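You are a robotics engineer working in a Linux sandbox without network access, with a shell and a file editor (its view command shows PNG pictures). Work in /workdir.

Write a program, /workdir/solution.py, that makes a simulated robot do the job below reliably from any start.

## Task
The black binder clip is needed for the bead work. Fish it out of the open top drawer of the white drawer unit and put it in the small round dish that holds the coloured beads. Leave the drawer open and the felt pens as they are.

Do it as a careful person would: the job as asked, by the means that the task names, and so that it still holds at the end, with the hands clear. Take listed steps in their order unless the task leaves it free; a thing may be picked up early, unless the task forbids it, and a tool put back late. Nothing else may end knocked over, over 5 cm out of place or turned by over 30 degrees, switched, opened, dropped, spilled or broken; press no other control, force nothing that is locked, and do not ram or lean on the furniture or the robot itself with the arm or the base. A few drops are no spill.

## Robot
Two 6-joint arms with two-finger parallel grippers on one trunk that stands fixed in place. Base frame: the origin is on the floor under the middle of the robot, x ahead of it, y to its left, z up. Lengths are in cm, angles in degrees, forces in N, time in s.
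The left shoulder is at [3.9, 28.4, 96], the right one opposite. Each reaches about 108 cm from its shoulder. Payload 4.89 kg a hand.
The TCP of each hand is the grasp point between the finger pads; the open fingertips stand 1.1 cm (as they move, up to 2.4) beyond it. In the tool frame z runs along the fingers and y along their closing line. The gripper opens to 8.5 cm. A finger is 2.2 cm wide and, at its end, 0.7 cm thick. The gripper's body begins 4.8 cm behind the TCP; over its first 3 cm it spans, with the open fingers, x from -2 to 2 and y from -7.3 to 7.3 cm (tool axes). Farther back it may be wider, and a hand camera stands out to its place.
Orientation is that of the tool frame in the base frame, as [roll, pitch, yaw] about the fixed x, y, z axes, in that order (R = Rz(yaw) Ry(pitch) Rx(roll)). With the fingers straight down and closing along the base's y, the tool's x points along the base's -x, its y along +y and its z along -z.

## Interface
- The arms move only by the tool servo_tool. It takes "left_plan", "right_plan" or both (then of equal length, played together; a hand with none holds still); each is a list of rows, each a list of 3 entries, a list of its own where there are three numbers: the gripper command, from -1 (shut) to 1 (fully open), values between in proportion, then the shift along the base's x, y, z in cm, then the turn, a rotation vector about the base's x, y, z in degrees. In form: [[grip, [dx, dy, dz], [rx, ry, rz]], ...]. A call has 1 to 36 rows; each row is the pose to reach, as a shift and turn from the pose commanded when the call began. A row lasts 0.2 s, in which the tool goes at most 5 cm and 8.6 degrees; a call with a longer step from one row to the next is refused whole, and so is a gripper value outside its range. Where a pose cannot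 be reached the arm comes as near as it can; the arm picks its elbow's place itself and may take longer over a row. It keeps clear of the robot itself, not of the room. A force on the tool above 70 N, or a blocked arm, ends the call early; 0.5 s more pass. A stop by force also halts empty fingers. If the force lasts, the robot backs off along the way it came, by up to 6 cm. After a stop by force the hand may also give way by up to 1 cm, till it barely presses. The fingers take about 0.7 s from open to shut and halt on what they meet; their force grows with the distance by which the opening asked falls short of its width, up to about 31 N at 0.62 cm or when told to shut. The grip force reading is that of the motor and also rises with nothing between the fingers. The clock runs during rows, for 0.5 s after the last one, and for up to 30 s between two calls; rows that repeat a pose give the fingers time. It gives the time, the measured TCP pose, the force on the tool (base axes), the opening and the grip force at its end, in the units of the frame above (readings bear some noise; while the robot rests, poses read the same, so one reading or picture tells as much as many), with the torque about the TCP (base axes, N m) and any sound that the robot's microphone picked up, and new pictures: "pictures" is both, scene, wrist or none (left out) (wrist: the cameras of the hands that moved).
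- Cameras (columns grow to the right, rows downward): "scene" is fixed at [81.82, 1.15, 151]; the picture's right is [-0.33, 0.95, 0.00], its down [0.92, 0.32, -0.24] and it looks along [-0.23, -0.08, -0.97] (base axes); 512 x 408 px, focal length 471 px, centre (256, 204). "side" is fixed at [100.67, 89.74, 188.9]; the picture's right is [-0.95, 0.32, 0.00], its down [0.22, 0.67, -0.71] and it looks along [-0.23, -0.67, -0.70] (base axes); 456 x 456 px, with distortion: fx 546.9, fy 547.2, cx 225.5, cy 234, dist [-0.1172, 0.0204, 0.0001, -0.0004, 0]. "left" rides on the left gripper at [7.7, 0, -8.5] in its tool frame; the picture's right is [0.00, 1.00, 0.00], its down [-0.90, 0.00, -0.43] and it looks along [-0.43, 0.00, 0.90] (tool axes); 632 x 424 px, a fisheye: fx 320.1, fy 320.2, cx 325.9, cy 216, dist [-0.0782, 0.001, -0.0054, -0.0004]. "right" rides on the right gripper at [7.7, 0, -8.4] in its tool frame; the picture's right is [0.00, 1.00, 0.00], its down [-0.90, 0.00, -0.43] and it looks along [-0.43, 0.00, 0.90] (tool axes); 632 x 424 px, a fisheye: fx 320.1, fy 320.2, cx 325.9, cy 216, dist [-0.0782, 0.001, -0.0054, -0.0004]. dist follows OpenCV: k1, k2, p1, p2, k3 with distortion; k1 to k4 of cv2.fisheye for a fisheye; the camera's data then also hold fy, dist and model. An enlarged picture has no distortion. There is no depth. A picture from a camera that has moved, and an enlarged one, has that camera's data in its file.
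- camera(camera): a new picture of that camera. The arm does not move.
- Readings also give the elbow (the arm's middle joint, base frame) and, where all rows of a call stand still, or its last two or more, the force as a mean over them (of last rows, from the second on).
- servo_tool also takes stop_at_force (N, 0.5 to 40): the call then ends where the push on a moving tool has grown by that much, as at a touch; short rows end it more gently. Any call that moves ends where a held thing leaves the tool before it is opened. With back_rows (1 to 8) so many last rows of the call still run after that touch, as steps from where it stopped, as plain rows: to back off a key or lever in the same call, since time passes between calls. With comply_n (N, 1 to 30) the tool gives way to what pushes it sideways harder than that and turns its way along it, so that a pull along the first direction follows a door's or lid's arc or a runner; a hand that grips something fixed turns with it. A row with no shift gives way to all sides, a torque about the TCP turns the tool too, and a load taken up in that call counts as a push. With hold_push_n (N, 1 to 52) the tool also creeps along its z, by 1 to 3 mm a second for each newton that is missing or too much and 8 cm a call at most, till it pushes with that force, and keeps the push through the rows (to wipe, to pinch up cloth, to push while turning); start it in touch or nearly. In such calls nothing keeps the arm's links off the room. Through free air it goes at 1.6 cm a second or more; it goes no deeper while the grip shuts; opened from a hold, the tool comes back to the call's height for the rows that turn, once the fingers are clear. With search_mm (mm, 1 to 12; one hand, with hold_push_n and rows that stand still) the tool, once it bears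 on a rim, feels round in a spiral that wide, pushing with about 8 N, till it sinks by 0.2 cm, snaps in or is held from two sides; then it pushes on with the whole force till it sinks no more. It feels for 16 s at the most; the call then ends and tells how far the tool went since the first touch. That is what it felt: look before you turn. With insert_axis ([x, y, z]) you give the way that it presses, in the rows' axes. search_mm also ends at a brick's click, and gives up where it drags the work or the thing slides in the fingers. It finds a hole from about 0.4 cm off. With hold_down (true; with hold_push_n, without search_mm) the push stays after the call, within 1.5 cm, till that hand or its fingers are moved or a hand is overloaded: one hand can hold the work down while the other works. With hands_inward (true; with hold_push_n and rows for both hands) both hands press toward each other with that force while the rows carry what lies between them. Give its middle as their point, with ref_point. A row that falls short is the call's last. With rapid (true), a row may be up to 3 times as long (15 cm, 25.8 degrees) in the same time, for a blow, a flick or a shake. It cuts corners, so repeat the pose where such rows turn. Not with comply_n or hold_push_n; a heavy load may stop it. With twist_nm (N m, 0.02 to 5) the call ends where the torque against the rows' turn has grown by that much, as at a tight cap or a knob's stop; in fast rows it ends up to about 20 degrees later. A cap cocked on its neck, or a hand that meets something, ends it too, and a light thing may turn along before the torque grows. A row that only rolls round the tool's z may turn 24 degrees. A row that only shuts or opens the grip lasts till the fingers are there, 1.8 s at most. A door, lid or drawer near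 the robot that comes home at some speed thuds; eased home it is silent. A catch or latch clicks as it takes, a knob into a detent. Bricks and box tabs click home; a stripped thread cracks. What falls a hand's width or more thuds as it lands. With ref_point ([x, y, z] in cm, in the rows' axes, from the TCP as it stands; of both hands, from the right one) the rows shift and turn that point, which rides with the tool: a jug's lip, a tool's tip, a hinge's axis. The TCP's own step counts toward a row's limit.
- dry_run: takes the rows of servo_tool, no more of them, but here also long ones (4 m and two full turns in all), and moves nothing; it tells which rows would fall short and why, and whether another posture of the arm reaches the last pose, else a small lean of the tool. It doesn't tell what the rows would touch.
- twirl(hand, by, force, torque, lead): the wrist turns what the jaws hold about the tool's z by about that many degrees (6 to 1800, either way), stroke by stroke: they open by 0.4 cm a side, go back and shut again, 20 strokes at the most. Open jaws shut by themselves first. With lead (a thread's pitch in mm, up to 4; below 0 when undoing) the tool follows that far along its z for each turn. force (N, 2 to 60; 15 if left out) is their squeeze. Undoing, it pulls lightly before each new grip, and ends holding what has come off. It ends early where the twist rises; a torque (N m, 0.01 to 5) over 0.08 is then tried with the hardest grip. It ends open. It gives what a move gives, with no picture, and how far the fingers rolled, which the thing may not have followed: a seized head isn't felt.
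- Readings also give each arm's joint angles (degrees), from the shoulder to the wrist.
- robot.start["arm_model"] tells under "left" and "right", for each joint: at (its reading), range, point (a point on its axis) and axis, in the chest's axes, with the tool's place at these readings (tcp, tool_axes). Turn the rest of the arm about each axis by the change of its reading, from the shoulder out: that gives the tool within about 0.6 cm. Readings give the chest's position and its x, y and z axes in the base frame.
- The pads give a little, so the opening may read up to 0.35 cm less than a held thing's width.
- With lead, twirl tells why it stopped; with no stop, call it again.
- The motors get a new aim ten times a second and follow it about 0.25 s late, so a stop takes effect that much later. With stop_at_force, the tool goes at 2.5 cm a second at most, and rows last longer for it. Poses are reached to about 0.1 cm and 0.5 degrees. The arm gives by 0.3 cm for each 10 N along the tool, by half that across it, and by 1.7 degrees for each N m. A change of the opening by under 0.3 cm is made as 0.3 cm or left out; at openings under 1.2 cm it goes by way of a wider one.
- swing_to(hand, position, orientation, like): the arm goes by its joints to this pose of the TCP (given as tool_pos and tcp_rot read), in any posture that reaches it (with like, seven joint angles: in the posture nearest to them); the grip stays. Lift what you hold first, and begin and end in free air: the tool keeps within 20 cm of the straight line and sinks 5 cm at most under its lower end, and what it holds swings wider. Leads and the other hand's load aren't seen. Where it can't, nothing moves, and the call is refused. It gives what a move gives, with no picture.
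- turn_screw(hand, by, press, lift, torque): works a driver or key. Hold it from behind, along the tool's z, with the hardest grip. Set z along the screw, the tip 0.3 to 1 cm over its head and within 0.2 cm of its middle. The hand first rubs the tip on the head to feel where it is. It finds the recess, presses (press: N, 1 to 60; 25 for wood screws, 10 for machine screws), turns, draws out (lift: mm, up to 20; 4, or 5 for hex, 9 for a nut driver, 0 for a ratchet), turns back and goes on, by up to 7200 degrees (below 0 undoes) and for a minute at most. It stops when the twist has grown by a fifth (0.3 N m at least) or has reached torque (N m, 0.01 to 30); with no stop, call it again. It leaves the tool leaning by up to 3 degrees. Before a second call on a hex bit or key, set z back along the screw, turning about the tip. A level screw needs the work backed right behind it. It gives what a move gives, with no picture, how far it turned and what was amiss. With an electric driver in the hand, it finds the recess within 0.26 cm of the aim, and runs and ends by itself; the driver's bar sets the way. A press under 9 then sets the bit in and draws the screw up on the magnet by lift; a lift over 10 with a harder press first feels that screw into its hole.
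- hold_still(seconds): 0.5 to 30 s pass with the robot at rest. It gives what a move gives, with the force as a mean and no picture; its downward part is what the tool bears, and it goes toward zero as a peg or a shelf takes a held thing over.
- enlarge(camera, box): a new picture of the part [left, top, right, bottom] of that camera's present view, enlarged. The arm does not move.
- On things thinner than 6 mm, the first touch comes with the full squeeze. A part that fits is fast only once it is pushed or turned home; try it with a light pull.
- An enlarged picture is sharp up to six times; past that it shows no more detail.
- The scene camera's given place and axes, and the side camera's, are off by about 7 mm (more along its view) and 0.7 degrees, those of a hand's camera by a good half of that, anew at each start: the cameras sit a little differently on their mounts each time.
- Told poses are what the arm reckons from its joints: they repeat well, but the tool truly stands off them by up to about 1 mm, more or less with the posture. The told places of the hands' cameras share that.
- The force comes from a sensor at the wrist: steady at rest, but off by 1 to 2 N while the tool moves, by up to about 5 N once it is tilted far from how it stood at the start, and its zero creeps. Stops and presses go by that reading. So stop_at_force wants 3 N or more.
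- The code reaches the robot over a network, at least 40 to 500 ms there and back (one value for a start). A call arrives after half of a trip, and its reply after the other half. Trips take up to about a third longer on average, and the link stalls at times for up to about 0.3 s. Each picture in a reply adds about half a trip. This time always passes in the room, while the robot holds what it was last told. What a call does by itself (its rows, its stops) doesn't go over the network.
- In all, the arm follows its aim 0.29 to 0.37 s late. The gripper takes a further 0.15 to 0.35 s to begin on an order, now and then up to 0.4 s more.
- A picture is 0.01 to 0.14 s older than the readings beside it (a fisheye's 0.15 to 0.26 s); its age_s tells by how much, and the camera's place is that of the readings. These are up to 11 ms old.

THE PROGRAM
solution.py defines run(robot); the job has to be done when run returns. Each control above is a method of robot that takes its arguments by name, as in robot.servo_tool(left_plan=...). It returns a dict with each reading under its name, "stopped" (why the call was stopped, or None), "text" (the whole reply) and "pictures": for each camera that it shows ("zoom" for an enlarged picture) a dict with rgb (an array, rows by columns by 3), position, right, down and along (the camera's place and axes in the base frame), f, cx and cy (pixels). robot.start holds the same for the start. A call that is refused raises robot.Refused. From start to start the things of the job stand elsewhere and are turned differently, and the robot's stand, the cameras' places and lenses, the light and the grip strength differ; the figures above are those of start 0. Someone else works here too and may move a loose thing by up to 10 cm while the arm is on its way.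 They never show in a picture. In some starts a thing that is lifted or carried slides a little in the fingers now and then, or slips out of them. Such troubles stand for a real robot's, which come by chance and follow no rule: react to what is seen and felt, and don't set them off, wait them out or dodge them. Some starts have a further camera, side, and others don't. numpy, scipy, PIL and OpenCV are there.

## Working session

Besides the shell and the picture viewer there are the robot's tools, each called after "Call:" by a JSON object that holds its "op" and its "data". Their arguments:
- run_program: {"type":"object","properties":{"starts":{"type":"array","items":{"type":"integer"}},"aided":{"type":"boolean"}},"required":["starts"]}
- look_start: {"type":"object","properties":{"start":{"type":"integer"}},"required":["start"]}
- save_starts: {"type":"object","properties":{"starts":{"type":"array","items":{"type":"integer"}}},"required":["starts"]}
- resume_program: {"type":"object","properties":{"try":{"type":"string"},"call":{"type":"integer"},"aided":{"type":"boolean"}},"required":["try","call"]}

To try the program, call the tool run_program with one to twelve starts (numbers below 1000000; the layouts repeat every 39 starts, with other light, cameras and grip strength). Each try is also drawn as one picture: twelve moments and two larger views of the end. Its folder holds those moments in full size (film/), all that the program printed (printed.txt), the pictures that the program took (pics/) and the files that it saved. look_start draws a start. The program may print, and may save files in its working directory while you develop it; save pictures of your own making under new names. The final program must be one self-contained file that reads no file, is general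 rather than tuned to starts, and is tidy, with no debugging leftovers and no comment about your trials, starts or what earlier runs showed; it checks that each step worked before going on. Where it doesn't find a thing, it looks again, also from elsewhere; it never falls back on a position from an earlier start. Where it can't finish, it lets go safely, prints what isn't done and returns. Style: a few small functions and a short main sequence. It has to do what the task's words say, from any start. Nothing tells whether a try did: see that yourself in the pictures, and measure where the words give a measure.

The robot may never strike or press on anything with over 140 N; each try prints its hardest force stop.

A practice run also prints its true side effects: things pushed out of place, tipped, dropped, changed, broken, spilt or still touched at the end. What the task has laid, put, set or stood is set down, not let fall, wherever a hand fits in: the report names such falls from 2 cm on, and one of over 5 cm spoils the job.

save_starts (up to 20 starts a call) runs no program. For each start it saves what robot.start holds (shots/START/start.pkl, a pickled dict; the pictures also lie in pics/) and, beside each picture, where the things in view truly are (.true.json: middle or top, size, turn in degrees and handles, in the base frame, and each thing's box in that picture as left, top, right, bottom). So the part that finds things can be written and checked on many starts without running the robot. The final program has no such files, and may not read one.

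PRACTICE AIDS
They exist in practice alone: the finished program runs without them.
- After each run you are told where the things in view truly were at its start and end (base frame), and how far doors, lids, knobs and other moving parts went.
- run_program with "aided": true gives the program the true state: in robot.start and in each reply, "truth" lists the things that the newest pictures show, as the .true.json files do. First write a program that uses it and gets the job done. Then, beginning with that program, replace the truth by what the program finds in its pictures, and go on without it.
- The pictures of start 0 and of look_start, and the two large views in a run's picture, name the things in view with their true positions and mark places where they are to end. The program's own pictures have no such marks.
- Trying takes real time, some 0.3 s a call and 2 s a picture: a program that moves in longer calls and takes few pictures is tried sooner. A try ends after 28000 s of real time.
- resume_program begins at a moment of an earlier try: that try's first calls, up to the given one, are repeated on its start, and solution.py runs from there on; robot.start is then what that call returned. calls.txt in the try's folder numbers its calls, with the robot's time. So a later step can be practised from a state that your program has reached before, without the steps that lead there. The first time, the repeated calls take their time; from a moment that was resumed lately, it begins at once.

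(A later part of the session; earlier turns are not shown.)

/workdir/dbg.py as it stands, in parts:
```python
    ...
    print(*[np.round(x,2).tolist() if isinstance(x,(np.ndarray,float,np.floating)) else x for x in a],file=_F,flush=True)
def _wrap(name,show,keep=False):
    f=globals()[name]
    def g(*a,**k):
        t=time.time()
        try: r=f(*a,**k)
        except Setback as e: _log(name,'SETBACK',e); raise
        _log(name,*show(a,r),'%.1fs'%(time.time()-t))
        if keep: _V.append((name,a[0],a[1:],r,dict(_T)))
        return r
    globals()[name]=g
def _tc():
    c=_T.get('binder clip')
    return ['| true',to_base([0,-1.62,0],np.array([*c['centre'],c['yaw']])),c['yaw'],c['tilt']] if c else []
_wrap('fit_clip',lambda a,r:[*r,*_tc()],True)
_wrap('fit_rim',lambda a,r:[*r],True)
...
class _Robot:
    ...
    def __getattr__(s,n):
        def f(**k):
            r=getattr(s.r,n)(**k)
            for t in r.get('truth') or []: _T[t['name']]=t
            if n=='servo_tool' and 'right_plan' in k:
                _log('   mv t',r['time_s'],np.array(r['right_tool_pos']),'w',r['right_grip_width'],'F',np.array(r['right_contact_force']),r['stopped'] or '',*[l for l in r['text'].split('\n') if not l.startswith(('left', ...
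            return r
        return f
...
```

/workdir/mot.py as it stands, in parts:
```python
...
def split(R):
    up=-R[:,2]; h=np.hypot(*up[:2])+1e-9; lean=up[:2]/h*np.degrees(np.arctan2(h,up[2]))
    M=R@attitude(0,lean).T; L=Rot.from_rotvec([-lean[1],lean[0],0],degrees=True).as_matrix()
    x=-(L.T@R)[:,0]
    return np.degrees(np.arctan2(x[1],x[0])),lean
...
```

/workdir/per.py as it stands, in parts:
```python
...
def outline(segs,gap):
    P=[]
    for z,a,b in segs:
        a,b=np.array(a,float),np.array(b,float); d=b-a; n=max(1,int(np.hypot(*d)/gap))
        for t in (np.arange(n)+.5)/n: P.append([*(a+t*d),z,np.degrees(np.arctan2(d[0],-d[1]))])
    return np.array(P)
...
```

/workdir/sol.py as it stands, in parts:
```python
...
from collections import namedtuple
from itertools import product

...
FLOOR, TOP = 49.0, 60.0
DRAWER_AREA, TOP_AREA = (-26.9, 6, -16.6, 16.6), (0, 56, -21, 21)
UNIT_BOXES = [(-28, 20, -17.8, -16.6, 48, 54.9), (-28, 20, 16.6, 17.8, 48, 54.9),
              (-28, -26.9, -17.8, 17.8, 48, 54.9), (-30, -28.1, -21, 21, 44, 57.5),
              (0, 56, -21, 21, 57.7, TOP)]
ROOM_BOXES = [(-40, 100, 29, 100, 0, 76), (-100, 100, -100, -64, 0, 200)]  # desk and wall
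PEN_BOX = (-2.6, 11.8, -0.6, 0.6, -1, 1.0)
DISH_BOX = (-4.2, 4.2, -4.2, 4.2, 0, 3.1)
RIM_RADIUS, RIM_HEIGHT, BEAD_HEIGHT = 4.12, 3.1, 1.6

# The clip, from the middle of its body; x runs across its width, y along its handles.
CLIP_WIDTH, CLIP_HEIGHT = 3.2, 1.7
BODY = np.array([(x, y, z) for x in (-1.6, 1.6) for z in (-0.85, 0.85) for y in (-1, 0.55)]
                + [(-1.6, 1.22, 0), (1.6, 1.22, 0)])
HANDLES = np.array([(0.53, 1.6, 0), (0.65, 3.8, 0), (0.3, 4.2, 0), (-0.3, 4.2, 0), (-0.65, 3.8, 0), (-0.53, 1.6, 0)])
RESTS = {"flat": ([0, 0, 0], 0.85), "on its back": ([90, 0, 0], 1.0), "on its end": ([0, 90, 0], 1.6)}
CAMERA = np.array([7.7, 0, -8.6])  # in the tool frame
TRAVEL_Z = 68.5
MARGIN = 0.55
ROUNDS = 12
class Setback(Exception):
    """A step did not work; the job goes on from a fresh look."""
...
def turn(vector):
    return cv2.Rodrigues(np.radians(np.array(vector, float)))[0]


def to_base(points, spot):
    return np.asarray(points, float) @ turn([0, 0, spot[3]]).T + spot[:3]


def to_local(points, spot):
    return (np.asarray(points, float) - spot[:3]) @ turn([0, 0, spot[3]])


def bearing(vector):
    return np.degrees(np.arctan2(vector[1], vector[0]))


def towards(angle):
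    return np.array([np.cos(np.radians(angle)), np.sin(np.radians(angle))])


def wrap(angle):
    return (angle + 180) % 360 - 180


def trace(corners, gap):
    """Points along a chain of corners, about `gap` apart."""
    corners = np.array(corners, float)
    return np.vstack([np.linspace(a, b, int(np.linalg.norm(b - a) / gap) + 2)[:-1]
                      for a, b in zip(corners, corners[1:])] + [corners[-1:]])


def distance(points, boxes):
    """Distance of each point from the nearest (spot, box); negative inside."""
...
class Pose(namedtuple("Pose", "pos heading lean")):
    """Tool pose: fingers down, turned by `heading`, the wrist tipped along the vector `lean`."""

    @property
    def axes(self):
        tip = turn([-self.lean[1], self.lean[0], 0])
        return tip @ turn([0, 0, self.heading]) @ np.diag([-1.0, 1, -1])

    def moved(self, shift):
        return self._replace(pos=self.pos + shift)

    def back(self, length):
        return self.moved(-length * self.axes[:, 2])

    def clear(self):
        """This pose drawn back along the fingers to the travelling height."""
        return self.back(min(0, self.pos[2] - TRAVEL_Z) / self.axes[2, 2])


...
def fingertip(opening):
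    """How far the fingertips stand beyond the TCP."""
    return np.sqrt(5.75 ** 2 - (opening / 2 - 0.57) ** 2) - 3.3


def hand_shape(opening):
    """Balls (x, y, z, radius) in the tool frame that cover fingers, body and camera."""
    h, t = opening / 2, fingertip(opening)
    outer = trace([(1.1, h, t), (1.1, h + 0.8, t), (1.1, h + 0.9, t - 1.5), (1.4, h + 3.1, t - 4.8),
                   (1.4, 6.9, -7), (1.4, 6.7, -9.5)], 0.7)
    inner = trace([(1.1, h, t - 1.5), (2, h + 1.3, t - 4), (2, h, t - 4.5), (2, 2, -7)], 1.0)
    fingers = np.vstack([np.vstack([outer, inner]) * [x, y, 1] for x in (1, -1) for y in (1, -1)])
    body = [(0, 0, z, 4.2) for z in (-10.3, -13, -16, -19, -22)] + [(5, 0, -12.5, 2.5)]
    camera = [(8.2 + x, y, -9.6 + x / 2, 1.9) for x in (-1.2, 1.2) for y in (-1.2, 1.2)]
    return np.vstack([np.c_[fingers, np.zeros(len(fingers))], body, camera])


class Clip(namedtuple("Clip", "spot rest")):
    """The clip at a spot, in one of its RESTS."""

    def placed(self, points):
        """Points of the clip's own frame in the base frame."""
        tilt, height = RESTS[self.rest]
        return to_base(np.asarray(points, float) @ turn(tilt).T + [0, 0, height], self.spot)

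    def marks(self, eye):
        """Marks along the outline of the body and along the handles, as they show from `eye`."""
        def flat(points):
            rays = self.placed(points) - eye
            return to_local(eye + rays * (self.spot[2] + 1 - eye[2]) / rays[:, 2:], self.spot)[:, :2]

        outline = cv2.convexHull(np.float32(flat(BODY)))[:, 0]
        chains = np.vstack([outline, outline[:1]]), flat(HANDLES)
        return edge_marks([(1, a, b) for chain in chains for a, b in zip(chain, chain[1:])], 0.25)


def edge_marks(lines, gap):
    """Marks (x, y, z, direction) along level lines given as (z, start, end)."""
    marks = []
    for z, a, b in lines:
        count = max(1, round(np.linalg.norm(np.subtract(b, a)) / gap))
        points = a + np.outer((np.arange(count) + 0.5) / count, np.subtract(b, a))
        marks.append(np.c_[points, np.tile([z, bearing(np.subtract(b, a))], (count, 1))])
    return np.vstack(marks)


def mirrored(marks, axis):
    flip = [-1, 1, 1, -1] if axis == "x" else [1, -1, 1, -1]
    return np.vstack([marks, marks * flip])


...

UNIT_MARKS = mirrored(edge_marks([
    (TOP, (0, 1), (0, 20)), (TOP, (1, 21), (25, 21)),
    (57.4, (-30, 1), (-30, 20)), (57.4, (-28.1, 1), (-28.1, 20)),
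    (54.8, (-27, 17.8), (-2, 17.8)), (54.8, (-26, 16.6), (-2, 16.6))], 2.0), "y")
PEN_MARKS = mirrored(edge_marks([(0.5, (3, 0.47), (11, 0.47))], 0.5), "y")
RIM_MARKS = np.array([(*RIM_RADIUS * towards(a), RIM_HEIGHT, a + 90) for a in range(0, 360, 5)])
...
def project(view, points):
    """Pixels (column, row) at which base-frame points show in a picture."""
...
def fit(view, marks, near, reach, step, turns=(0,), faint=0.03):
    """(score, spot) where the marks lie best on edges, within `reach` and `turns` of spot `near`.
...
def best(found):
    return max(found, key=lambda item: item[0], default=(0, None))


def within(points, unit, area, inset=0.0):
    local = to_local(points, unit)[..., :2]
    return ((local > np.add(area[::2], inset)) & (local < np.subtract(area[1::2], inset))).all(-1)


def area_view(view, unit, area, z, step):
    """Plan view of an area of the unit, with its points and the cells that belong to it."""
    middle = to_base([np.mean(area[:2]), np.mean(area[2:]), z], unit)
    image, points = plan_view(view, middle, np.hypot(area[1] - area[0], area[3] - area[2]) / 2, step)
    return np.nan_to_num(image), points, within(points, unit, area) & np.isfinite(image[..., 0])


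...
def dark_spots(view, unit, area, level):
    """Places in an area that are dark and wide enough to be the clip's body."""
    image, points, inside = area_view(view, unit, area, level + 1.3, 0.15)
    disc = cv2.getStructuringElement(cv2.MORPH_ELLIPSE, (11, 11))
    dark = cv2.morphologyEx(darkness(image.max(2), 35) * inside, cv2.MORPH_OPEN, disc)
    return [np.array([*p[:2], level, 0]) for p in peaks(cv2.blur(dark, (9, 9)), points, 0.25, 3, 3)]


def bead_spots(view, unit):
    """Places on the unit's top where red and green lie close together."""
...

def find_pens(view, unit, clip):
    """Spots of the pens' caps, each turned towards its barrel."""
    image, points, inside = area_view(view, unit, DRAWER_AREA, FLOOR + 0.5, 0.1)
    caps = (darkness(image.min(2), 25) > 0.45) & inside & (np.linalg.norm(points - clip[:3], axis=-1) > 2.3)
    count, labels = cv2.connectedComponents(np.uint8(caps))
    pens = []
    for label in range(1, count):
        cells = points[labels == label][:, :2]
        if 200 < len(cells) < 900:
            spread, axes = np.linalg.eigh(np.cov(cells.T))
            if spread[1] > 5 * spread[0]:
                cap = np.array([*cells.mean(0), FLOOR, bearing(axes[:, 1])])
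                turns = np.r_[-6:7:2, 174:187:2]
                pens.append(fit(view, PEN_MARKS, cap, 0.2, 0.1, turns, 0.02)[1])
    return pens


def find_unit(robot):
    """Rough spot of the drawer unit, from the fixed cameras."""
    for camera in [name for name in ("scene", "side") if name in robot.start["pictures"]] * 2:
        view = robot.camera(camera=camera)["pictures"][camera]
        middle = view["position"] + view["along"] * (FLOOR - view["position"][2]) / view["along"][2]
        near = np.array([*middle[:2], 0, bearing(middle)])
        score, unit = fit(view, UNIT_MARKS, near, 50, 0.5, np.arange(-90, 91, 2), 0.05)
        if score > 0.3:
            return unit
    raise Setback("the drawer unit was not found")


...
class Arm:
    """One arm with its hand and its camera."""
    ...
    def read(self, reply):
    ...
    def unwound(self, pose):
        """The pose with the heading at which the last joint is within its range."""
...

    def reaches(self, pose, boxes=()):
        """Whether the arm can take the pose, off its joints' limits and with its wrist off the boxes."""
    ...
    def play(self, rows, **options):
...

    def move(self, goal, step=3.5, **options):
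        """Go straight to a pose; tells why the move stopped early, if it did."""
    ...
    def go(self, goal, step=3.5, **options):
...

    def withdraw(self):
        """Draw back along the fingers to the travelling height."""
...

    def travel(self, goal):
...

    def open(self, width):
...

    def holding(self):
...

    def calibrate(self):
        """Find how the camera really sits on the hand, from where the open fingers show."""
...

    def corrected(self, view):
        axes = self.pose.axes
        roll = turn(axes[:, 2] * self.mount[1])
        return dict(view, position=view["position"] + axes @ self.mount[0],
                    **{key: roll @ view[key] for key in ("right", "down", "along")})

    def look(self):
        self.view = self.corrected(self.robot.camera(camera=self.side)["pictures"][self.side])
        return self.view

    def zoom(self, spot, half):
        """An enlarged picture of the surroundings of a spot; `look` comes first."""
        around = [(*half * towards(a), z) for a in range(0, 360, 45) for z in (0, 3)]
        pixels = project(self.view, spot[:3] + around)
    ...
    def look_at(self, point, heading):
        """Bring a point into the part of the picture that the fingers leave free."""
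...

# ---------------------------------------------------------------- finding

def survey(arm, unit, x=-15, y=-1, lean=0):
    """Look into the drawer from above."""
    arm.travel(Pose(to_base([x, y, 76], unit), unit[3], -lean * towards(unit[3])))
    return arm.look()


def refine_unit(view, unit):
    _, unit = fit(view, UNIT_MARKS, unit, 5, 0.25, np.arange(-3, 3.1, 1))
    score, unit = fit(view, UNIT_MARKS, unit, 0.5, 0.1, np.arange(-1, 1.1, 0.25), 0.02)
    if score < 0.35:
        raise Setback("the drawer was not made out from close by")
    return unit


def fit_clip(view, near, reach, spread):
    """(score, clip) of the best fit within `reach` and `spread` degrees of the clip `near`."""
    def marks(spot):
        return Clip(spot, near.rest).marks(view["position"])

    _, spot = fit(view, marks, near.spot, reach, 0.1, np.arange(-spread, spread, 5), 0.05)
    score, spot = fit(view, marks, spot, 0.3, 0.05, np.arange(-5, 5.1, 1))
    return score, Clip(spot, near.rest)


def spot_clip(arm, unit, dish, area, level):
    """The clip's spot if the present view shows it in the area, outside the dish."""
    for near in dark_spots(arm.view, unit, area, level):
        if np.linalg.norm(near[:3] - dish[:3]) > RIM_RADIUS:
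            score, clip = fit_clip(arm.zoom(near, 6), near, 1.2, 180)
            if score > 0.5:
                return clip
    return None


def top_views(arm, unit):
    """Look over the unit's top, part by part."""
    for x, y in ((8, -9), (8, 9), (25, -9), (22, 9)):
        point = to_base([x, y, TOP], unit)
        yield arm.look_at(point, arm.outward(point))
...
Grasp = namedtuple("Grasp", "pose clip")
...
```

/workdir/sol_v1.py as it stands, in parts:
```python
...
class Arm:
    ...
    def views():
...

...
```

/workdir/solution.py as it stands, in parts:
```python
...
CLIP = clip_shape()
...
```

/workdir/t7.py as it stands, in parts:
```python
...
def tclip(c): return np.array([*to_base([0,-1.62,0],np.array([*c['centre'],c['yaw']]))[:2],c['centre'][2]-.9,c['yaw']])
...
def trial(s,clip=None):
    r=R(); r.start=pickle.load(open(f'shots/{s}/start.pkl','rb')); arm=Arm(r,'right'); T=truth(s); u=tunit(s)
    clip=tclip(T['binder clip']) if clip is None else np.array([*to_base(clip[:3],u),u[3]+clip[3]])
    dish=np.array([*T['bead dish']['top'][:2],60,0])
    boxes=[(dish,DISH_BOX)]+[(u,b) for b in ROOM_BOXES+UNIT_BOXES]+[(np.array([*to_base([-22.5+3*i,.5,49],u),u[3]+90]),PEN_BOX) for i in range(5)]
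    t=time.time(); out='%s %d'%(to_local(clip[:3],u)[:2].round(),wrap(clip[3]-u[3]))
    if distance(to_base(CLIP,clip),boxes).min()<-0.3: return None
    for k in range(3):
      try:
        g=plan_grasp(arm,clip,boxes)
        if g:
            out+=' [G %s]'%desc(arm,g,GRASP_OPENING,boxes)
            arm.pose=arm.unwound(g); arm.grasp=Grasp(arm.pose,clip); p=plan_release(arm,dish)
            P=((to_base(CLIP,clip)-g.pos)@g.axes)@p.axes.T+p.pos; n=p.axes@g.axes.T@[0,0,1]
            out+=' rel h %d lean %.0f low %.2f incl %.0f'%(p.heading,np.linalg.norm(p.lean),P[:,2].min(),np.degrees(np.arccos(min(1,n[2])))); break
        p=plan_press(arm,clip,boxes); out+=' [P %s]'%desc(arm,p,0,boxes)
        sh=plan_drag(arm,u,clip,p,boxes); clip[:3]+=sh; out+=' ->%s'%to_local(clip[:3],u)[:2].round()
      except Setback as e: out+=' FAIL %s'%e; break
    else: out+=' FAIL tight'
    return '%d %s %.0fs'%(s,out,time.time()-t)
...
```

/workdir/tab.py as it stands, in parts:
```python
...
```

View /workdir/m.png

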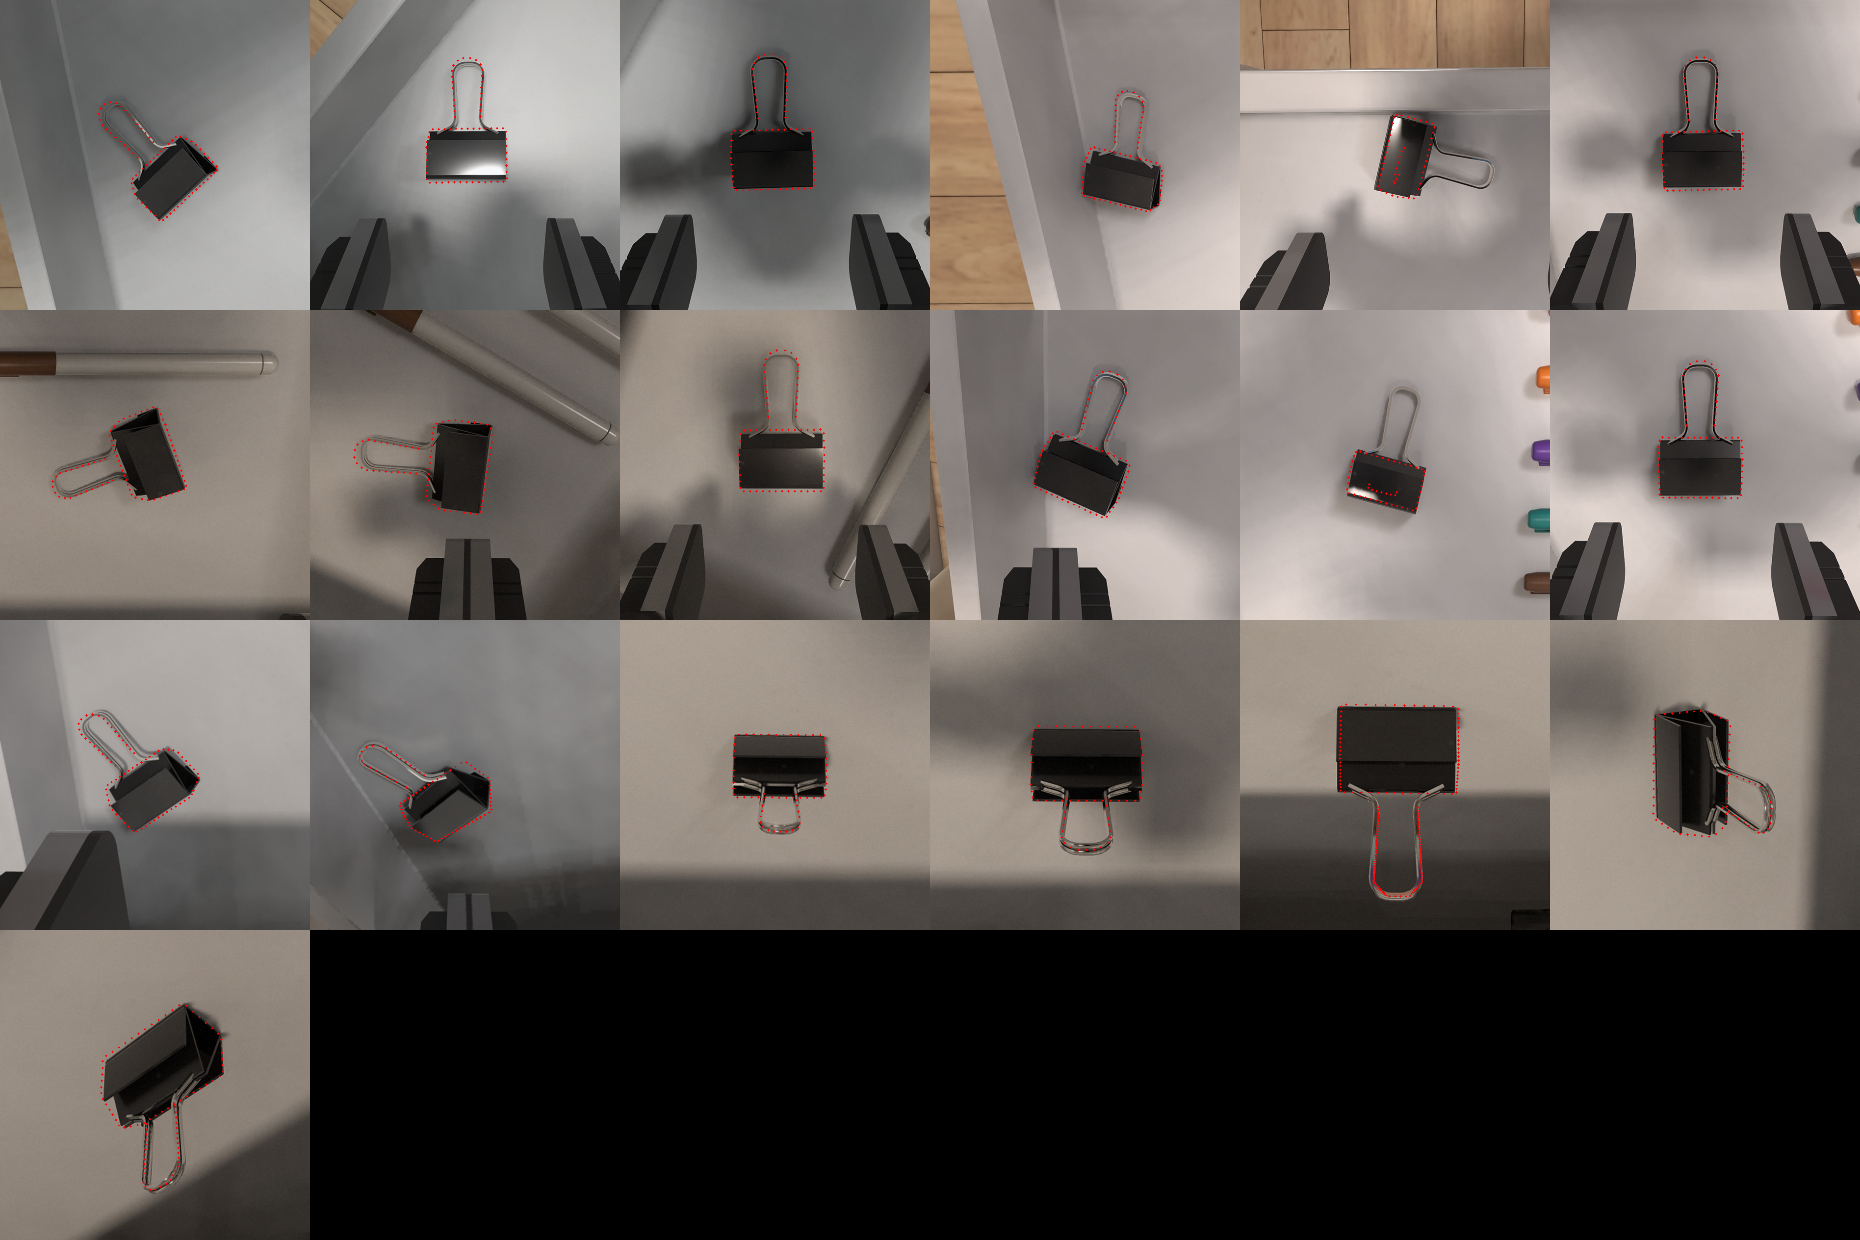

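```bash
cd /workdir && python3 - <<'E'
s=open('sol.py').read()
a=s.index("        outline = cv2.convexHull"); b=s.index("def edge_marks(")
s=s[:a]+'''        outline, wire = cv2.convexHull(np.float32(flat(BODY)))[:, 0], flat(trace(HANDLES, 0.25))
        chains = np.vstack([outline, outline[:1]]), wire
        return edge_marks([(1, a, b) for chain in chains for a, b in zip(chain, chain[1:])], 0.28)


'''+s[b:]
open('sol.py','w').write(s)
E
cat > t10.py <<'E'
import sol,pickle,glob,numpy as np
from sol import *
from t7 import tclip
V=[]
for f in sorted(glob.glob('runs/00[57]*/views.pkl')):
    for n,v,a,r,T in pickle.load(open(f,'rb')):
        if n=='fit_clip':
            t=tclip(T['binder clip'])
            if np.linalg.norm(a[0][:2]-t[:2])<2 and not any(np.allclose(v['position'],w[0]['position'],atol=.3) for w in V): V.append((v,Clip(t,'flat')))
for v,z,p in pickle.load(open('runs/008_start12/stand.pkl','rb')): V.append((z,Clip(np.array([76.6,4.4,49,-91]),'on its back')))
V=[(v,fit_clip(v,c,0.6,6)[1]) for v,c in V]
def setp(p):
    w,h,b,l,f,h0,h1,tip=p
    sol.BODY=np.array([(x,y,z) for x in (-w,w) for z in (-h,h) for y in (b,l)]+[(-w,f,0),(w,f,0)])
    sol.HANDLES=np.array([(h0,1.6,0),(h1,tip-.4,0),(.3,tip,0),(-.3,tip,0),(-h1,tip-.4,0),(-h0,1.6,0)])
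def ev(p):
    setp(p); return np.mean([fit(v,lambda s:Clip(s,c.rest).marks(v['position']),c.spot,0.25,0.05,(-2,0,2))[0] for v,c in V])
p=np.array([1.6,.85,-1,.55,1.22,.53,.65,4.2]); s0=ev(p); print(s0)
for it in range(3):
    for i in (0,1,3,4,5,6,7):
        for d in (-.04,.04):
            while True:
                q=p.copy(); q[i]+=d; s=ev(q)
                if s>s0+1e-3: p,s0=q,s
                else: break
    print(p.round(2),s0)
E
python3 t10.py
```

```text
0.69860667
[ 1.6   0.77 -1.    0.63  1.1   0.53  0.65  4.04] 0.7737566
[ 1.6   0.77 -1.    0.63  1.02  0.53  0.65  4.04] 0.77753884
[ 1.6   0.81 -1.    0.63  1.02  0.53  0.65  4.  ] 0.7797827
```

```bash
cd /workdir && python3 - <<'E'
s=open('sol.py').read()
a=s.index("BODY = np.array("); b=s.index("RESTS = ")
s=s[:a]+'''PROFILE = [(1.1, 0), (0.65, 0.82), (-0.95, 0.82), (-0.95, -0.82), (0.65, -0.82)]
BODY = np.array([(x, y, z) for x in np.linspace(-1.6, 1.6, 5) for y, z in PROFILE])
HANDLES = np.array([(0.53, 1.6, 0), (0.65, 3.7, 0), (0.3, 4.1, 0), (-0.3, 4.1, 0), (-0.65, 3.7, 0), (-0.53, 1.6, 0)])
'''+s[b:]
s=s.replace('''# The clip, from the middle of its body; x runs across its width, y along its handles.
CLIP_WIDTH, CLIP_HEIGHT = 3.2, 1.7
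''','''# The clip, from the middle of its body; x runs across its width, y along its handles.
# Each way it can rest is given as (tilt, height of that middle, point to press on).
CLIP_WIDTH = 3.2
''')
a=s.index("RESTS = "); b=s.index("\n",a)
s=s[:a]+'''RESTS = {"flat": ([0, 0, 0], 0.85, [0, -0.15, 0.85]),
         "on its back": ([90, 0, 0], 0.95, [0, 4.3, 0]),
         "on its end": ([0, 90, 0], 1.6, [-1.6, 0, 0])}'''+s[b:]
s=s.replace("tilt, height = RESTS[self.rest]","tilt, height, _ = RESTS[self.rest]")
s=s.replace('''    def marks(self, eye):''','''    @property
    def top(self):
        return self.placed(RESTS[self.rest][2])

    def marks(self, eye):''')
s=s.replace("UNIT_MARKS = mirrored(","CLIP = np.vstack([BODY, trace(HANDLES, 0.4)])\nUNIT_MARKS = mirrored(")

# pens
a=s.index("def find_pens("); b=s.index("def find_unit(")
s=s[:a]+'''def find_pens(view, unit):
    """Spots of the pens' coloured caps, each turned towards its barrel."""
    image, points, inside = area_view(view, unit, DRAWER_AREA, FLOOR + 0.5, 0.1)
    tint = cv2.GaussianBlur(np.log(image + 10), (0, 0), 1)
    caps = (np.ptp(tint - np.median(tint[inside], 0), axis=2) > 0.25) & inside
    count, labels = cv2.connectedComponents(np.uint8(caps))
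    pens = []
    for cells in (points[labels == label][:, :2] for label in range(1, count)):
        if 150 < len(cells) < 1000:
            cap = np.array([*cells.mean(0), FLOOR, bearing(np.linalg.eigh(np.cov(cells.T))[1][:, 1])])
            pens.append(fit(view, PEN_MARKS, cap, 0.2, 0.1, np.r_[-6:7:2, 174:187:2], 0.02)[1])
    return pens


'''+s[b:]

# mask
a=s.index("    def corrected("); b=s.index("    def look(self)")
s=s[:a]+'''    def corrected(self, view):
        """A picture of the hand camera with its true place, and with the fingers blanked out."""
        axes = self.pose.axes
        roll = turn(axes[:, 2] * self.mount[1])
        view = dict(view, position=view["position"] + axes @ self.mount[0], rgb=view["rgb"].astype(np.float32),
                    **{key: roll @ view[key] for key in ("right", "down", "along")})
        for side in (1, -1):
            pixels = project(view, (finger_shape(self.width) * [1, side, 1]) @ axes.T + self.pose.pos)
            outline = cv2.convexHull(np.int32(pixels.clip(-9999, 9999)))
            cv2.fillConvexPoly(view["rgb"], outline, (np.nan,) * 3)
        return view

'''+s[b:]
a=s.index("def hand_shape("); b=s.index("class Clip(")
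s=s[:a]+'''def finger_shape(opening):
    """Points on the outline of one finger, in the tool frame."""
    h, t = opening / 2, fingertip(opening)
    outer = trace([(1.1, h, t), (1.1, h + 0.8, t), (1.1, h + 0.9, t - 1.5), (1.4, h + 3.1, t - 4.8),
                   (1.4, 6.9, -7), (1.4, 6.7, -9.5)], 0.7)
    inner = trace([(1.1, h, t - 1.5), (2, h + 1.3, t - 4), (2, h, t - 4.5), (2, 2, -7)], 1.0)
    return np.vstack([outer, inner, outer * [-1, 1, 1], inner * [-1, 1, 1]])


@lru_cache
def hand_shape(opening):
    """Balls (x, y, z, radius) in the tool frame that cover fingers, body and camera."""
    fingers = np.vstack([finger_shape(opening) * [1, side, 1] for side in (1, -1)])
    body = [(0, 0, z, 4.2) for z in (-10.3, -13, -16, -19, -22)] + [(5, 0, -12.5, 2.5)]
    camera = [(8.2 + x, y, -9.6 + x / 2, 1.9) for x in (-1.2, 1.2) for y in (-1.2, 1.2)]
    return np.vstack([np.c_[fingers, np.zeros(len(fingers))], body, camera])


'''+s[b:]
s=s.replace("from itertools import product","from functools import lru_cache\nfrom itertools import product")
open('sol.py','w').write(s)
E
cat > t11.py <<'E'
import pickle,glob,numpy as np,cv2,json
from sol import *
from t7 import R
ims=[]
def load(f):
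    j=json.load(open(f[:-3]+'json')); return j
print(load('runs/007_start14/pics/006_right.png'))
for f in sorted(glob.glob('runs/00[57]*/views.pkl')):
    k=0
    for n,v,a,r,T in pickle.load(open(f,'rb')):
        if n=='find_pens' and k<2:
            k+=1; u=a[0]; P=find_pens(v,u); print(f,[[*to_local(p[:3],u)[:2].round(1).tolist(),round(wrap(p[3]-u[3]))] for p in P])
E
python3 t11.py
```

```text
{'position': [58.42, 4.09, 84.62], 'right': [0.0089, 1.0, 0.0038], 'down': [0.904, -0.0096, 0.4273], 'along': [0.4273, -0.0004, -0.9041], 'f': 320.1, 'cx': 325.9, 'cy': 216.0, 'fy': 320.2, 'dist': [-0.0782, 0.001, -0.0054, -0.0004], 'model': 'fisheye', 'age_s': 0.183}
runs/005_start0/views.pkl [[-22.5, 0.3, 91], [-19.4, 0.3, 93], [-16.6, 0.3, 91], [-13.5, 0.4, 92], [-10.8, 0.8, 90]]
runs/005_start0/views.pkl [[-22.5, 0.3, 91], [-19.5, 0.4, 91], [-16.5, 0.4, 91], [-13.8, 0.4, 89], [-10.5, 0.6, 90]]
runs/005_start14/views.pkl [[-22.5, 0.2, 91], [-19.5, 0.2, 90], [-16.5, 0.2, 90], [-13.6, 0.2, 90], [-10.5, 0.4, 92]]
runs/005_start14/views.pkl [[-22.8, 0.3, 88], [-19.5, 0.2, 91], [-16.4, 0.2, 92], [-13.8, 0.2, 90], [-10.9, 0.2, 90]]
runs/007_start12/views.pkl [[-22.7, 0.4, 91], [-19.4, 0.4, 93], [-16.7, 0.6, 89], [-13.7, 0.4, 89], [-10.7, 0.4, 91]]
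runs/007_start12/views.pkl [[-22.4, 0.7, 91], [-19.6, 0.4, 91], [-16.6, 0.4, 91], [-13.4, 0.4, 93], [-10.6, 0.5, 90]]
runs/007_start14/views.pkl [[-22.6, 0.3, 91], [-19.6, 0.3, 90], [-16.6, 0.2, 91], [-13.7, 0.3, 90], [-10.6, 0.2, 90]]
runs/007_start14/views.pkl [[-22.5, 0.3, 89], [-19.5, 0.3, 89], [-16.4, 0.3, 90], [-13.8, 0.2, 90], [-10.7, 0.3, 90]]
runs/007_start3/views.pkl [[-22.8, 0.3, 89], [-19.7, 0.2, 91], [-16.7, 0.2, 90], [-13.6, 0.3, 91], [-10.5, 0.4, 92]]
runs/007_start3/views.pkl [[-22.4, 0.4, 91], [-19.4, 0.4, 91], [-16.6, 0.2, 91], [-13.8, 0.3, 91], [-10.9, 0.5, 90]]
```

```bash
cd /workdir && python3 - <<'E'
s=open('sol.py').read()
s=s.replace('''            cv2.fillConvexPoly(view["rgb"], outline, (np.nan,) * 3)
''','''            cv2.fillConvexPoly(view["rgb"], outline, (np.nan,) * 3)
            cv2.polylines(view["rgb"], [outline], True, (np.nan,) * 3, int(view["f"] / 40))
''')
head=s[:s.index("# ---------------------------------------------------------------- finding")]
tail='''# ---------------------------------------------------------------- finding

def survey(arm, unit, x, y, lean):
    """Look into the drawer from above."""
    arm.travel(Pose(to_base([x, y, 76], unit), unit[3], -lean * towards(unit[3])))
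    return arm.look()


def refine_unit(view, unit):
    _, unit = fit(view, UNIT_MARKS, unit, 5, 0.25, np.arange(-3, 3.1, 1))
    score, unit = fit(view, UNIT_MARKS, unit, 0.5, 0.1, np.arange(-1, 1.1, 0.25), 0.02)
    if score < 0.35:
        raise Setback("the drawer was not made out from close by")
    return unit


def fit_clip(view, near, reach, spread):
    """(score, clip) of the best fit within `reach` and `spread` degrees of the clip `near`."""
    def marks(spot):
        return Clip(spot, near.rest).marks(view["position"])

    _, spot = fit(view, marks, near.spot, reach, 0.1, np.arange(-spread, spread, 5), 0.05)
    score, spot = fit(view, marks, spot, 0.3, 0.05, np.arange(-5, 5.1, 1))
    return score, Clip(spot, near.rest)


def spot_clip(arm, unit, dish, area, level):
    """The clip if the present view shows it in the area, outside the dish."""
    for near in dark_spots(arm.view, unit, area, level):
        if np.linalg.norm(near[:3] - dish[:3]) > RIM_RADIUS:
            view = arm.zoom(near, 6)
            score, clip = best(fit_clip(view, Clip(near, rest), 1.4, 180) for rest in RESTS)
            if score > 0.5:
                return clip
    return None


def top_views(arm, unit):
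    """Look over the unit's top, part by part."""
    for x, y in ((8, -9), (8, 9), (25, -9), (22, 9)):
        point = to_base([x, y, TOP], unit)
        yield arm.look_at(point, arm.outward(point))


def find_clip(arm, unit, dish):
    """The clip and the boxes that the hand must keep off there."""
    boxes = [(dish, DISH_BOX)] + [(unit, box) for box in ROOM_BOXES + UNIT_BOXES]
    for stand in STANDS:
        view = survey(arm, unit, *stand)
        clip = spot_clip(arm, unit, dish, DRAWER_AREA, FLOOR)
        if clip:
            return clip, boxes + [(pen, PEN_BOX) for pen in find_pens(view, unit)]
    for _ in top_views(arm, unit):
        clip = spot_clip(arm, unit, dish, TOP_AREA, TOP)
        if clip:
            return clip, boxes[:-1]
    raise Setback("the clip was not found")


def fit_rim(view, near, reach):
    _, dish = fit(view, RIM_MARKS, near, reach, 0.1, faint=0.02)
    return fit(view, RIM_MARKS, dish, 0.2, 0.05, faint=0.012)


def dish_views(arm, unit, last):
    """Views of where the dish was last, of where the scene camera shows beads, then of all the top."""
    if last is not None:
        yield arm.look_at(last[:3], arm.pose.heading)
    for near in bead_spots(arm.robot.camera(camera="scene")["pictures"]["scene"], unit):
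        yield arm.look_at(near[:3], arm.outward(near))
    yield from top_views(arm, unit)


def find_dish(arm, unit, last):
    """The spot of the dish, known by its beads and its rim."""
    for view in dish_views(arm, unit, last):
        for near in bead_spots(view, unit):
            score, dish = fit_rim(arm.zoom(near, 6.5), near, 2.5)
            if score > 0.35:
                return dish
    raise Setback("the dish was not found")


def clip_cover(view, dish):
    return 1


def clip_lies_in(arm, dish):
    return clip_cover(arm.zoom(dish, 6), dish) > 0.5 and arm.released


# ---------------------------------------------------------------- planning

LOOK_BACK = 6
GRASP_OPENING, RELEASE_OPENING = CLIP_WIDTH + 1.2, CLIP_WIDTH + 0.7


def hand_gap(pose, opening, boxes, backs=(0, 1, 2, 3.5, 5, 7, 10, 14)):
    """Least distance between the hand and the boxes while it comes in along its fingers."""
    balls = hand_shape(opening)
    points = (balls[:, :3] - np.outer(backs, [0, 0, 1])[:, None]) @ pose.axes.T + pose.pos
    return (distance(points, boxes) - balls[:, 3]).min()


def choose(arm, clip, options, opening, boxes):
    """The cheapest of the (cost, pose) options that has room, is in reach and keeps the clip in sight."""
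    found = []
    for cost, pose in options:
        if hand_gap(pose, opening, boxes, (0,)) > MARGIN:
            gap = hand_gap(pose, opening, boxes)
            eye = pose.back(LOOK_BACK).pos + pose.axes @ CAMERA
            if gap > MARGIN and distance(np.linspace(clip.top, eye, 25)[4:], boxes).min() > 0.8:
                swing = abs(arm.unwound(pose).heading - arm.outward(pose.pos)) / 300
                found.append((cost + 3 * max(0, 1.4 - gap) + swing, pose))
    for _, pose in sorted(found, key=lambda item: item[0]):
        if arm.reaches(pose, boxes) and arm.reaches(pose.clear(), boxes):
            return pose
    return None


def tipped(point, heading, pitch, roll):
    return Pose(point, heading, pitch * towards(heading) + roll * towards(heading + 90))


def fingertip_corners(pose, opening):
    """Corners of the fingertips, from the TCP along the base's axes."""
    half = opening / 2 + 0.7
    return np.array(list(product((-1.1, 1.1), (-half, half), [fingertip(opening)]))) @ pose.axes.T


def grasp_options(spot, pitches=(0, -10, 10, -18, 18, -26, 26), rolls=(0, -4, 4), slides=(0, -0.4, 0.4)):
    """(cost, pose) of grasps that take a flat clip by its body's ends, the fingertips just off the floor."""
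    for flip, pitch, roll, slide in product((90, -90), pitches, rolls, slides):
        pose = tipped(Clip(spot, "flat").placed([0, slide, 0]), spot[3] + flip, pitch, roll)
        lowest = pose.pos[2] + fingertip_corners(pose, CLIP_WIDTH)[:, 2].min()
        pose = pose.back((lowest - spot[2] - 0.35) / pose.axes[2, 2])
        yield (pitch / 25) ** 2 + (roll / 6) ** 2 + abs(slide), pose


def plan_grasp(arm, clip, boxes):
    """The pose for picking up the clip, or None where it is not flat or lies too tight."""
    return choose(arm, clip, grasp_options(clip.spot), GRASP_OPENING, boxes) if clip.rest == "flat" else None


def plan_press(arm, clip, boxes):
    """The pose that sets the shut fingertips on top of the clip."""
    options = []
    leans = [(lean, 0) for lean in range(-56, 57, 8)] + [(0, lean) for lean in range(-40, 41, 8) if lean]
    for heading, (pitch, roll) in product(range(0, 360, 15), leans):
        pose = tipped(clip.top, heading, pitch, roll)
        corners = fingertip_corners(pose, 0)
        lowest = corners[corners[:, 2] < corners[:, 2].min() + 0.01].mean(0)
        options.append(((pitch / 30) ** 2 + (roll / 24) ** 2, pose.moved(-lowest)))
    pose = choose(arm, clip, options, 0, boxes)
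    if pose is None:
        raise Setback("the hand does not get at the clip")
    return pose


def plan_drag(arm, unit, clip, pose, boxes):
    """The level shift that draws the clip to where it is easy to grasp, or tips it onto its flat side."""
    area = DRAWER_AREA if clip.spot[2] < TOP else TOP_AREA
    shifts = [length * np.r_[towards(angle), 0] for length in (3, 5, 7, 9, 12) for angle in range(0, 360, 15)]
    grasps = [grasp for _, grasp in grasp_options(clip.spot, (-12, 12), (0,), (0,))]
    across = clip.placed([0, 0, 1]) - clip.placed([0, 0, 0])
    points, parts = clip.placed(CLIP), np.linspace(0.1, 1, 10)
    least = min(distance(points, boxes).min(), 0.5) - 0.1

    def merit(shift):
        gap = max(hand_gap(grasp.moved(shift), GRASP_OPENING, boxes, (0, 4)) for grasp in grasps)
        length = np.linalg.norm(shift)
        return min(gap, 2.5) - 0.15 * length + 3 * abs(shift @ across) / max(length, 5)

    for shift in sorted((s for s in shifts if within(clip.top + s, unit, area, 4)), key=merit, reverse=True):
        if (all(distance(points + shift * part, boxes).min() > least for part in parts)
                and all(hand_gap(pose.moved(shift * part), 0, boxes, (0,)) > MARGIN for part in parts)
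                and hand_gap(pose.moved(shift), 0, boxes) > MARGIN and arm.reaches(pose.moved(shift), boxes)):
            return shift
    raise Setback("there is no room to draw the clip out")


def dish_surface(radius):
    """Height over the unit's top of what lies at that distance from the dish's middle."""
    wall = np.clip(0.4 + (radius - 2.55) * 2.16, BEAD_HEIGHT, RIM_HEIGHT + 0.1)
    return np.where(radius < RIM_RADIUS + 0.6, wall, 1.2)


def plan_release(arm, dish):
    """The pose that brings the held clip lowest onto the beads, with the fingers inside the rim."""
    taken, clip = arm.grasp

    def held(points):
        return (clip.placed(points) - taken.pos) @ taken.axes

    balls = np.vstack([hand_shape(RELEASE_OPENING), np.c_[held(CLIP), np.zeros(len(CLIP))]])
    outward, found = arm.outward(dish), []
    for heading, extra in product(outward + np.arange(-160, 150, 10), range(0, 50, 5)):
        lean = turn([0, 0, heading - taken.heading])[:2, :2] @ taken.lean - extra * towards(outward)
        pose, options = Pose(dish[:3], heading, lean), []
        for along in np.arange(0.2, 1.7, 0.2):
            middle = pose.axes @ held([0, along, 0])
            points = balls[:, :3] @ pose.axes.T - middle
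            height = (dish_surface(np.hypot(*points[:, :2].T)) - points[:, 2] + balls[:, 3]).max() + 0.1
            options.append((-height, pose.moved([0, 0, height] - middle)))
        depth, pose = best(options)
        found.append((extra / 20 - depth + abs(heading - arm.pose.heading) / 600, pose))
    for _, pose in sorted(found, key=lambda item: item[0]):
        if np.linalg.norm(pose.lean) < 50 and arm.reaches(pose) and arm.reaches(pose.back(4)):
            return pose
    raise Setback("the dish is out of reach")


# ---------------------------------------------------------------- doing

def approach(arm, clip, pose, opening):
    """Bring the hand near its pose and look again; gives the clip and the pose as corrected."""
    arm.open(opening)
    arm.travel(pose)
    arm.go(pose.back(LOOK_BACK), 2.5)
    arm.look()
    score, seen = fit_clip(arm.zoom(clip.spot, 5.5), clip, 1.5, 25)
    change = seen.spot - clip.spot
    if score < 0.4 or np.hypot(*change[:2]) > 0.9 or abs(change[3]) > 12:
        raise Setback("the clip is no longer where it was seen")
    pose = pose.moved(change[:3])
    arm.go(pose.back(3), 1.5)
    return seen, pose


def take(arm, clip, pose):
    """Close on the clip and lift it."""
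    clip, pose = approach(arm, clip, pose, GRASP_OPENING)
    arm.move(pose, 0.5, stop_at_force=5)
    if np.linalg.norm(arm.pose.pos - pose.pos) > 0.7:
        raise Setback("the fingers met something on the way down")
    arm.open(0)
    if abs(arm.width - CLIP_WIDTH) > 0.5:
        arm.open(GRASP_OPENING)
        raise Setback("the fingers did not close on the clip's body")
    arm.grasp = arm.pose, clip
    arm.withdraw()


def draw_out(arm, unit, clip, boxes):
    """Slide or tip the clip under a light press of the shut fingertips."""
    pose = plan_press(arm, clip, boxes)
    shift = plan_drag(arm, unit, clip, pose, boxes)
    _, pose = approach(arm, clip, pose, 0)
    if not arm.move(pose.back(-0.6), 0.3, stop_at_force=3) or np.linalg.norm(arm.pose.pos - pose.pos) > 1.2:
        raise Setback("the fingertips did not land on the clip")
    steps = np.r_[np.zeros(5), np.linspace(0, 1, int(np.linalg.norm(shift) / 0.4))]
    arm.play([[arm.grip, (shift * part).tolist(), [0, 0, 0]] for part in steps], hold_push_n=4, insert_axis=[0, 0, -1])
    arm.go(arm.pose.back(2), 0.7)


def fetch(arm, unit, dish):
    """Pick up the clip, first laying it flat in the open if the fingers do not fit round it."""
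    for _ in range(3):
        clip, boxes = find_clip(arm, unit, dish)
        pose = plan_grasp(arm, clip, boxes)
        if pose:
            return take(arm, clip, pose)
        draw_out(arm, unit, clip, boxes)
    raise Setback("the clip still cannot be grasped")


def set_down(arm, pose):
    """Lower the held clip gently to a pose and let go of it there."""
    arm.move(pose, 0.4, stop_at_force=4)
    arm.open(RELEASE_OPENING)
    arm.released = True
    arm.go(arm.pose.back(3), 0.7)


def lay_in(arm, dish):
    """Lay the held clip on the beads."""
    pose = plan_release(arm, dish)
    arm.travel(pose)
    arm.go(pose.back(3.5), 1.5)
    arm.look()
    score, seen = fit_rim(arm.zoom(dish, 5.5), dish, 1.2)
    if score < 0.2 or np.linalg.norm(seen[:2] - dish[:2]) > 0.9:
        raise Setback("the dish is no longer where it was seen")
    pose = pose.moved(seen[:3] - dish[:3])
    arm.go(pose.back(2.5), 1)
    set_down(arm, pose)


def prepare(robot, arm):
    """Find the unit, move the idle arm aside and set the hand camera right."""
    unit = find_unit(robot)
    Arm(robot, "left").go(Pose(to_base([-32, 42, 98], unit), 0, np.zeros(2)))
    survey(arm, unit, -15, -1, 0)
    arm.calibrate()
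    return refine_unit(arm.look(), unit)


def run(robot):
    arm = Arm(robot, "right")
    arm.released = False
    unit, dish = prepare(robot, arm), None
    for _ in range(6):
        try:
            dish = find_dish(arm, unit, dish)
            if not arm.holding():
                if clip_lies_in(arm, dish):
                    return
                fetch(arm, unit, dish)
            lay_in(arm, dish)
        except Setback as why:
            print(f"Trying again: {why}.")
'''
head=head.replace("TRAVEL_Z = 68.5\n","STANDS = [(-10, -3, 0), (-15, 3, 0), (-10, 7, 15), (-18, -9, 15)]  # x, y, lean for looking into the drawer\nTRAVEL_Z = 68.5\n")
open('sol.py','w').write(head+tail)
d=open('dbg.py').read()
d=d.replace("_wrap('fit_clip',lambda a,r:[*r,*_tc()],True)","_wrap('fit_clip',lambda a,r:[r[0],*r[1],*_tc()],True)")
d=d.replace("_V.append((name,a[0],a[1:],r,dict(_T)))","_V.append((name,_pk(a[0]),_pk(a[1:]),_pk(r),dict(_T)))")
d=d.replace("def _wrap(","def _pk(x):\n    if isinstance(x,dict): return dict(x,rgb=x['rgb'].astype(np.float16))\n    return tuple(_pk(y) for y in x) if isinstance(x,tuple) else x\ndef _wrap(")
d=d.replace("r['stopped'] or '',*[l for l in r['text'].split('\\n') if not l.startswith(('left','right','chest','time_s'))])","(r['stopped'] or '')[:70],*[l for l in r['text'].split('\\n') if not l.startswith(('left','right','chest','time_s','stopped'))])")
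open('dbg.py','w').write(d)
t=open('t7.py').read()
t=t.replace("if distance(to_base(CLIP,clip),boxes).min()<-0.3: return None","spot=clip; clip=Clip(spot,'flat')\n    if distance(clip.placed(CLIP),boxes).min()<-0.3: return None")
t=t.replace("Grasp(arm.pose,clip)","(arm.pose,clip)").replace("to_base(CLIP,clip)","clip.placed(CLIP)").replace("clip[:3]+=sh; out+=' ->%s'%to_local(clip[:3],u)","spot[:3]+=sh; out+=' ->%s'%to_local(spot[:3],u)")
open('t7.py','w').write(t)
E
OMP_NUM_THREADS=1 python3 t7.py | grep -E "P h|FAIL"; cat sol.py dbg.py > solution.py
```

```text
1 [-4. -0.] 165 [P h 0 p -8 r -0 gap 1.4] ->[-10.  -7.] [G h 75 p 0 r 0 gap 2.9] rel h 57 lean 20 low 61.71 incl 20 4s
3 [ -1. -13.] 127 [P h -60 p -40 r -0 gap 0.9] ->[-7. -6.] [G h -8 p 0 r 0 gap 1.8] rel h -4 lean 0 low 61.76 incl 0 2s
8 [ -5. -10.] -22 [P h 14 p 0 r 0 gap 1.8] ->[-9. -8.] [G h 67 p 0 r 0 gap 2.3] rel h 64 lean 0 low 61.76 incl 0 3s
12 [-7.  7.] -156 [P h 30 p 0 r 0 gap 2.0] ->[-7.  4.] [P h 30 p 0 r 0 gap 2.0] ->[-7.  1.] [P h 30 p 0 r 0 gap 2.0] ->[-8. -6.] FAIL tight 6s
14 [-15. -15.] 76 [P h 0 p 0 r 24 gap 0.6] ->[-12.  -9.] [G h -13 p 0 r 0 gap 2.2] rel h -12 lean 0 low 61.76 incl 0 2s
16 [-14. -14.] -85 [P h -90 p 8 r 0 gap 1.4] ->[-14.  -9.] [G h 5 p 0 r 0 gap 2.2] rel h 1 lean 0 low 61.76 incl 0 3s
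22 [ -9. -14.] 36 [P h -90 p 8 r 0 gap 0.6] ->[ -8. -10.] [G h -54 p 0 r 0 gap 1.6] rel h -55 lean 0 low 61.76 incl 0 2s
25 [-22. -12.] -133 [P h 0 p 0 r 0 gap 1.4] ->[-17. -10.] [G h -43 p 0 r 0 gap 1.8] rel h 23 lean 5 low 61.70 incl 5 3s
33 [-3. -7.] -43 [P h 0 p -16 r -0 gap 1.6] ->[-8. -7.] [G h 46 p 0 r 0 gap 1.8] rel h 22 lean 10 low 61.70 incl 10 2s
34 [ -8. -12.] 117 [P h 0 p 0 r 0 gap 1.4] ->[-6. -7.] [G h 26 p 0 r 0 gap 2.0] rel h 27 lean 5 low 61.70 incl 5 3s
```

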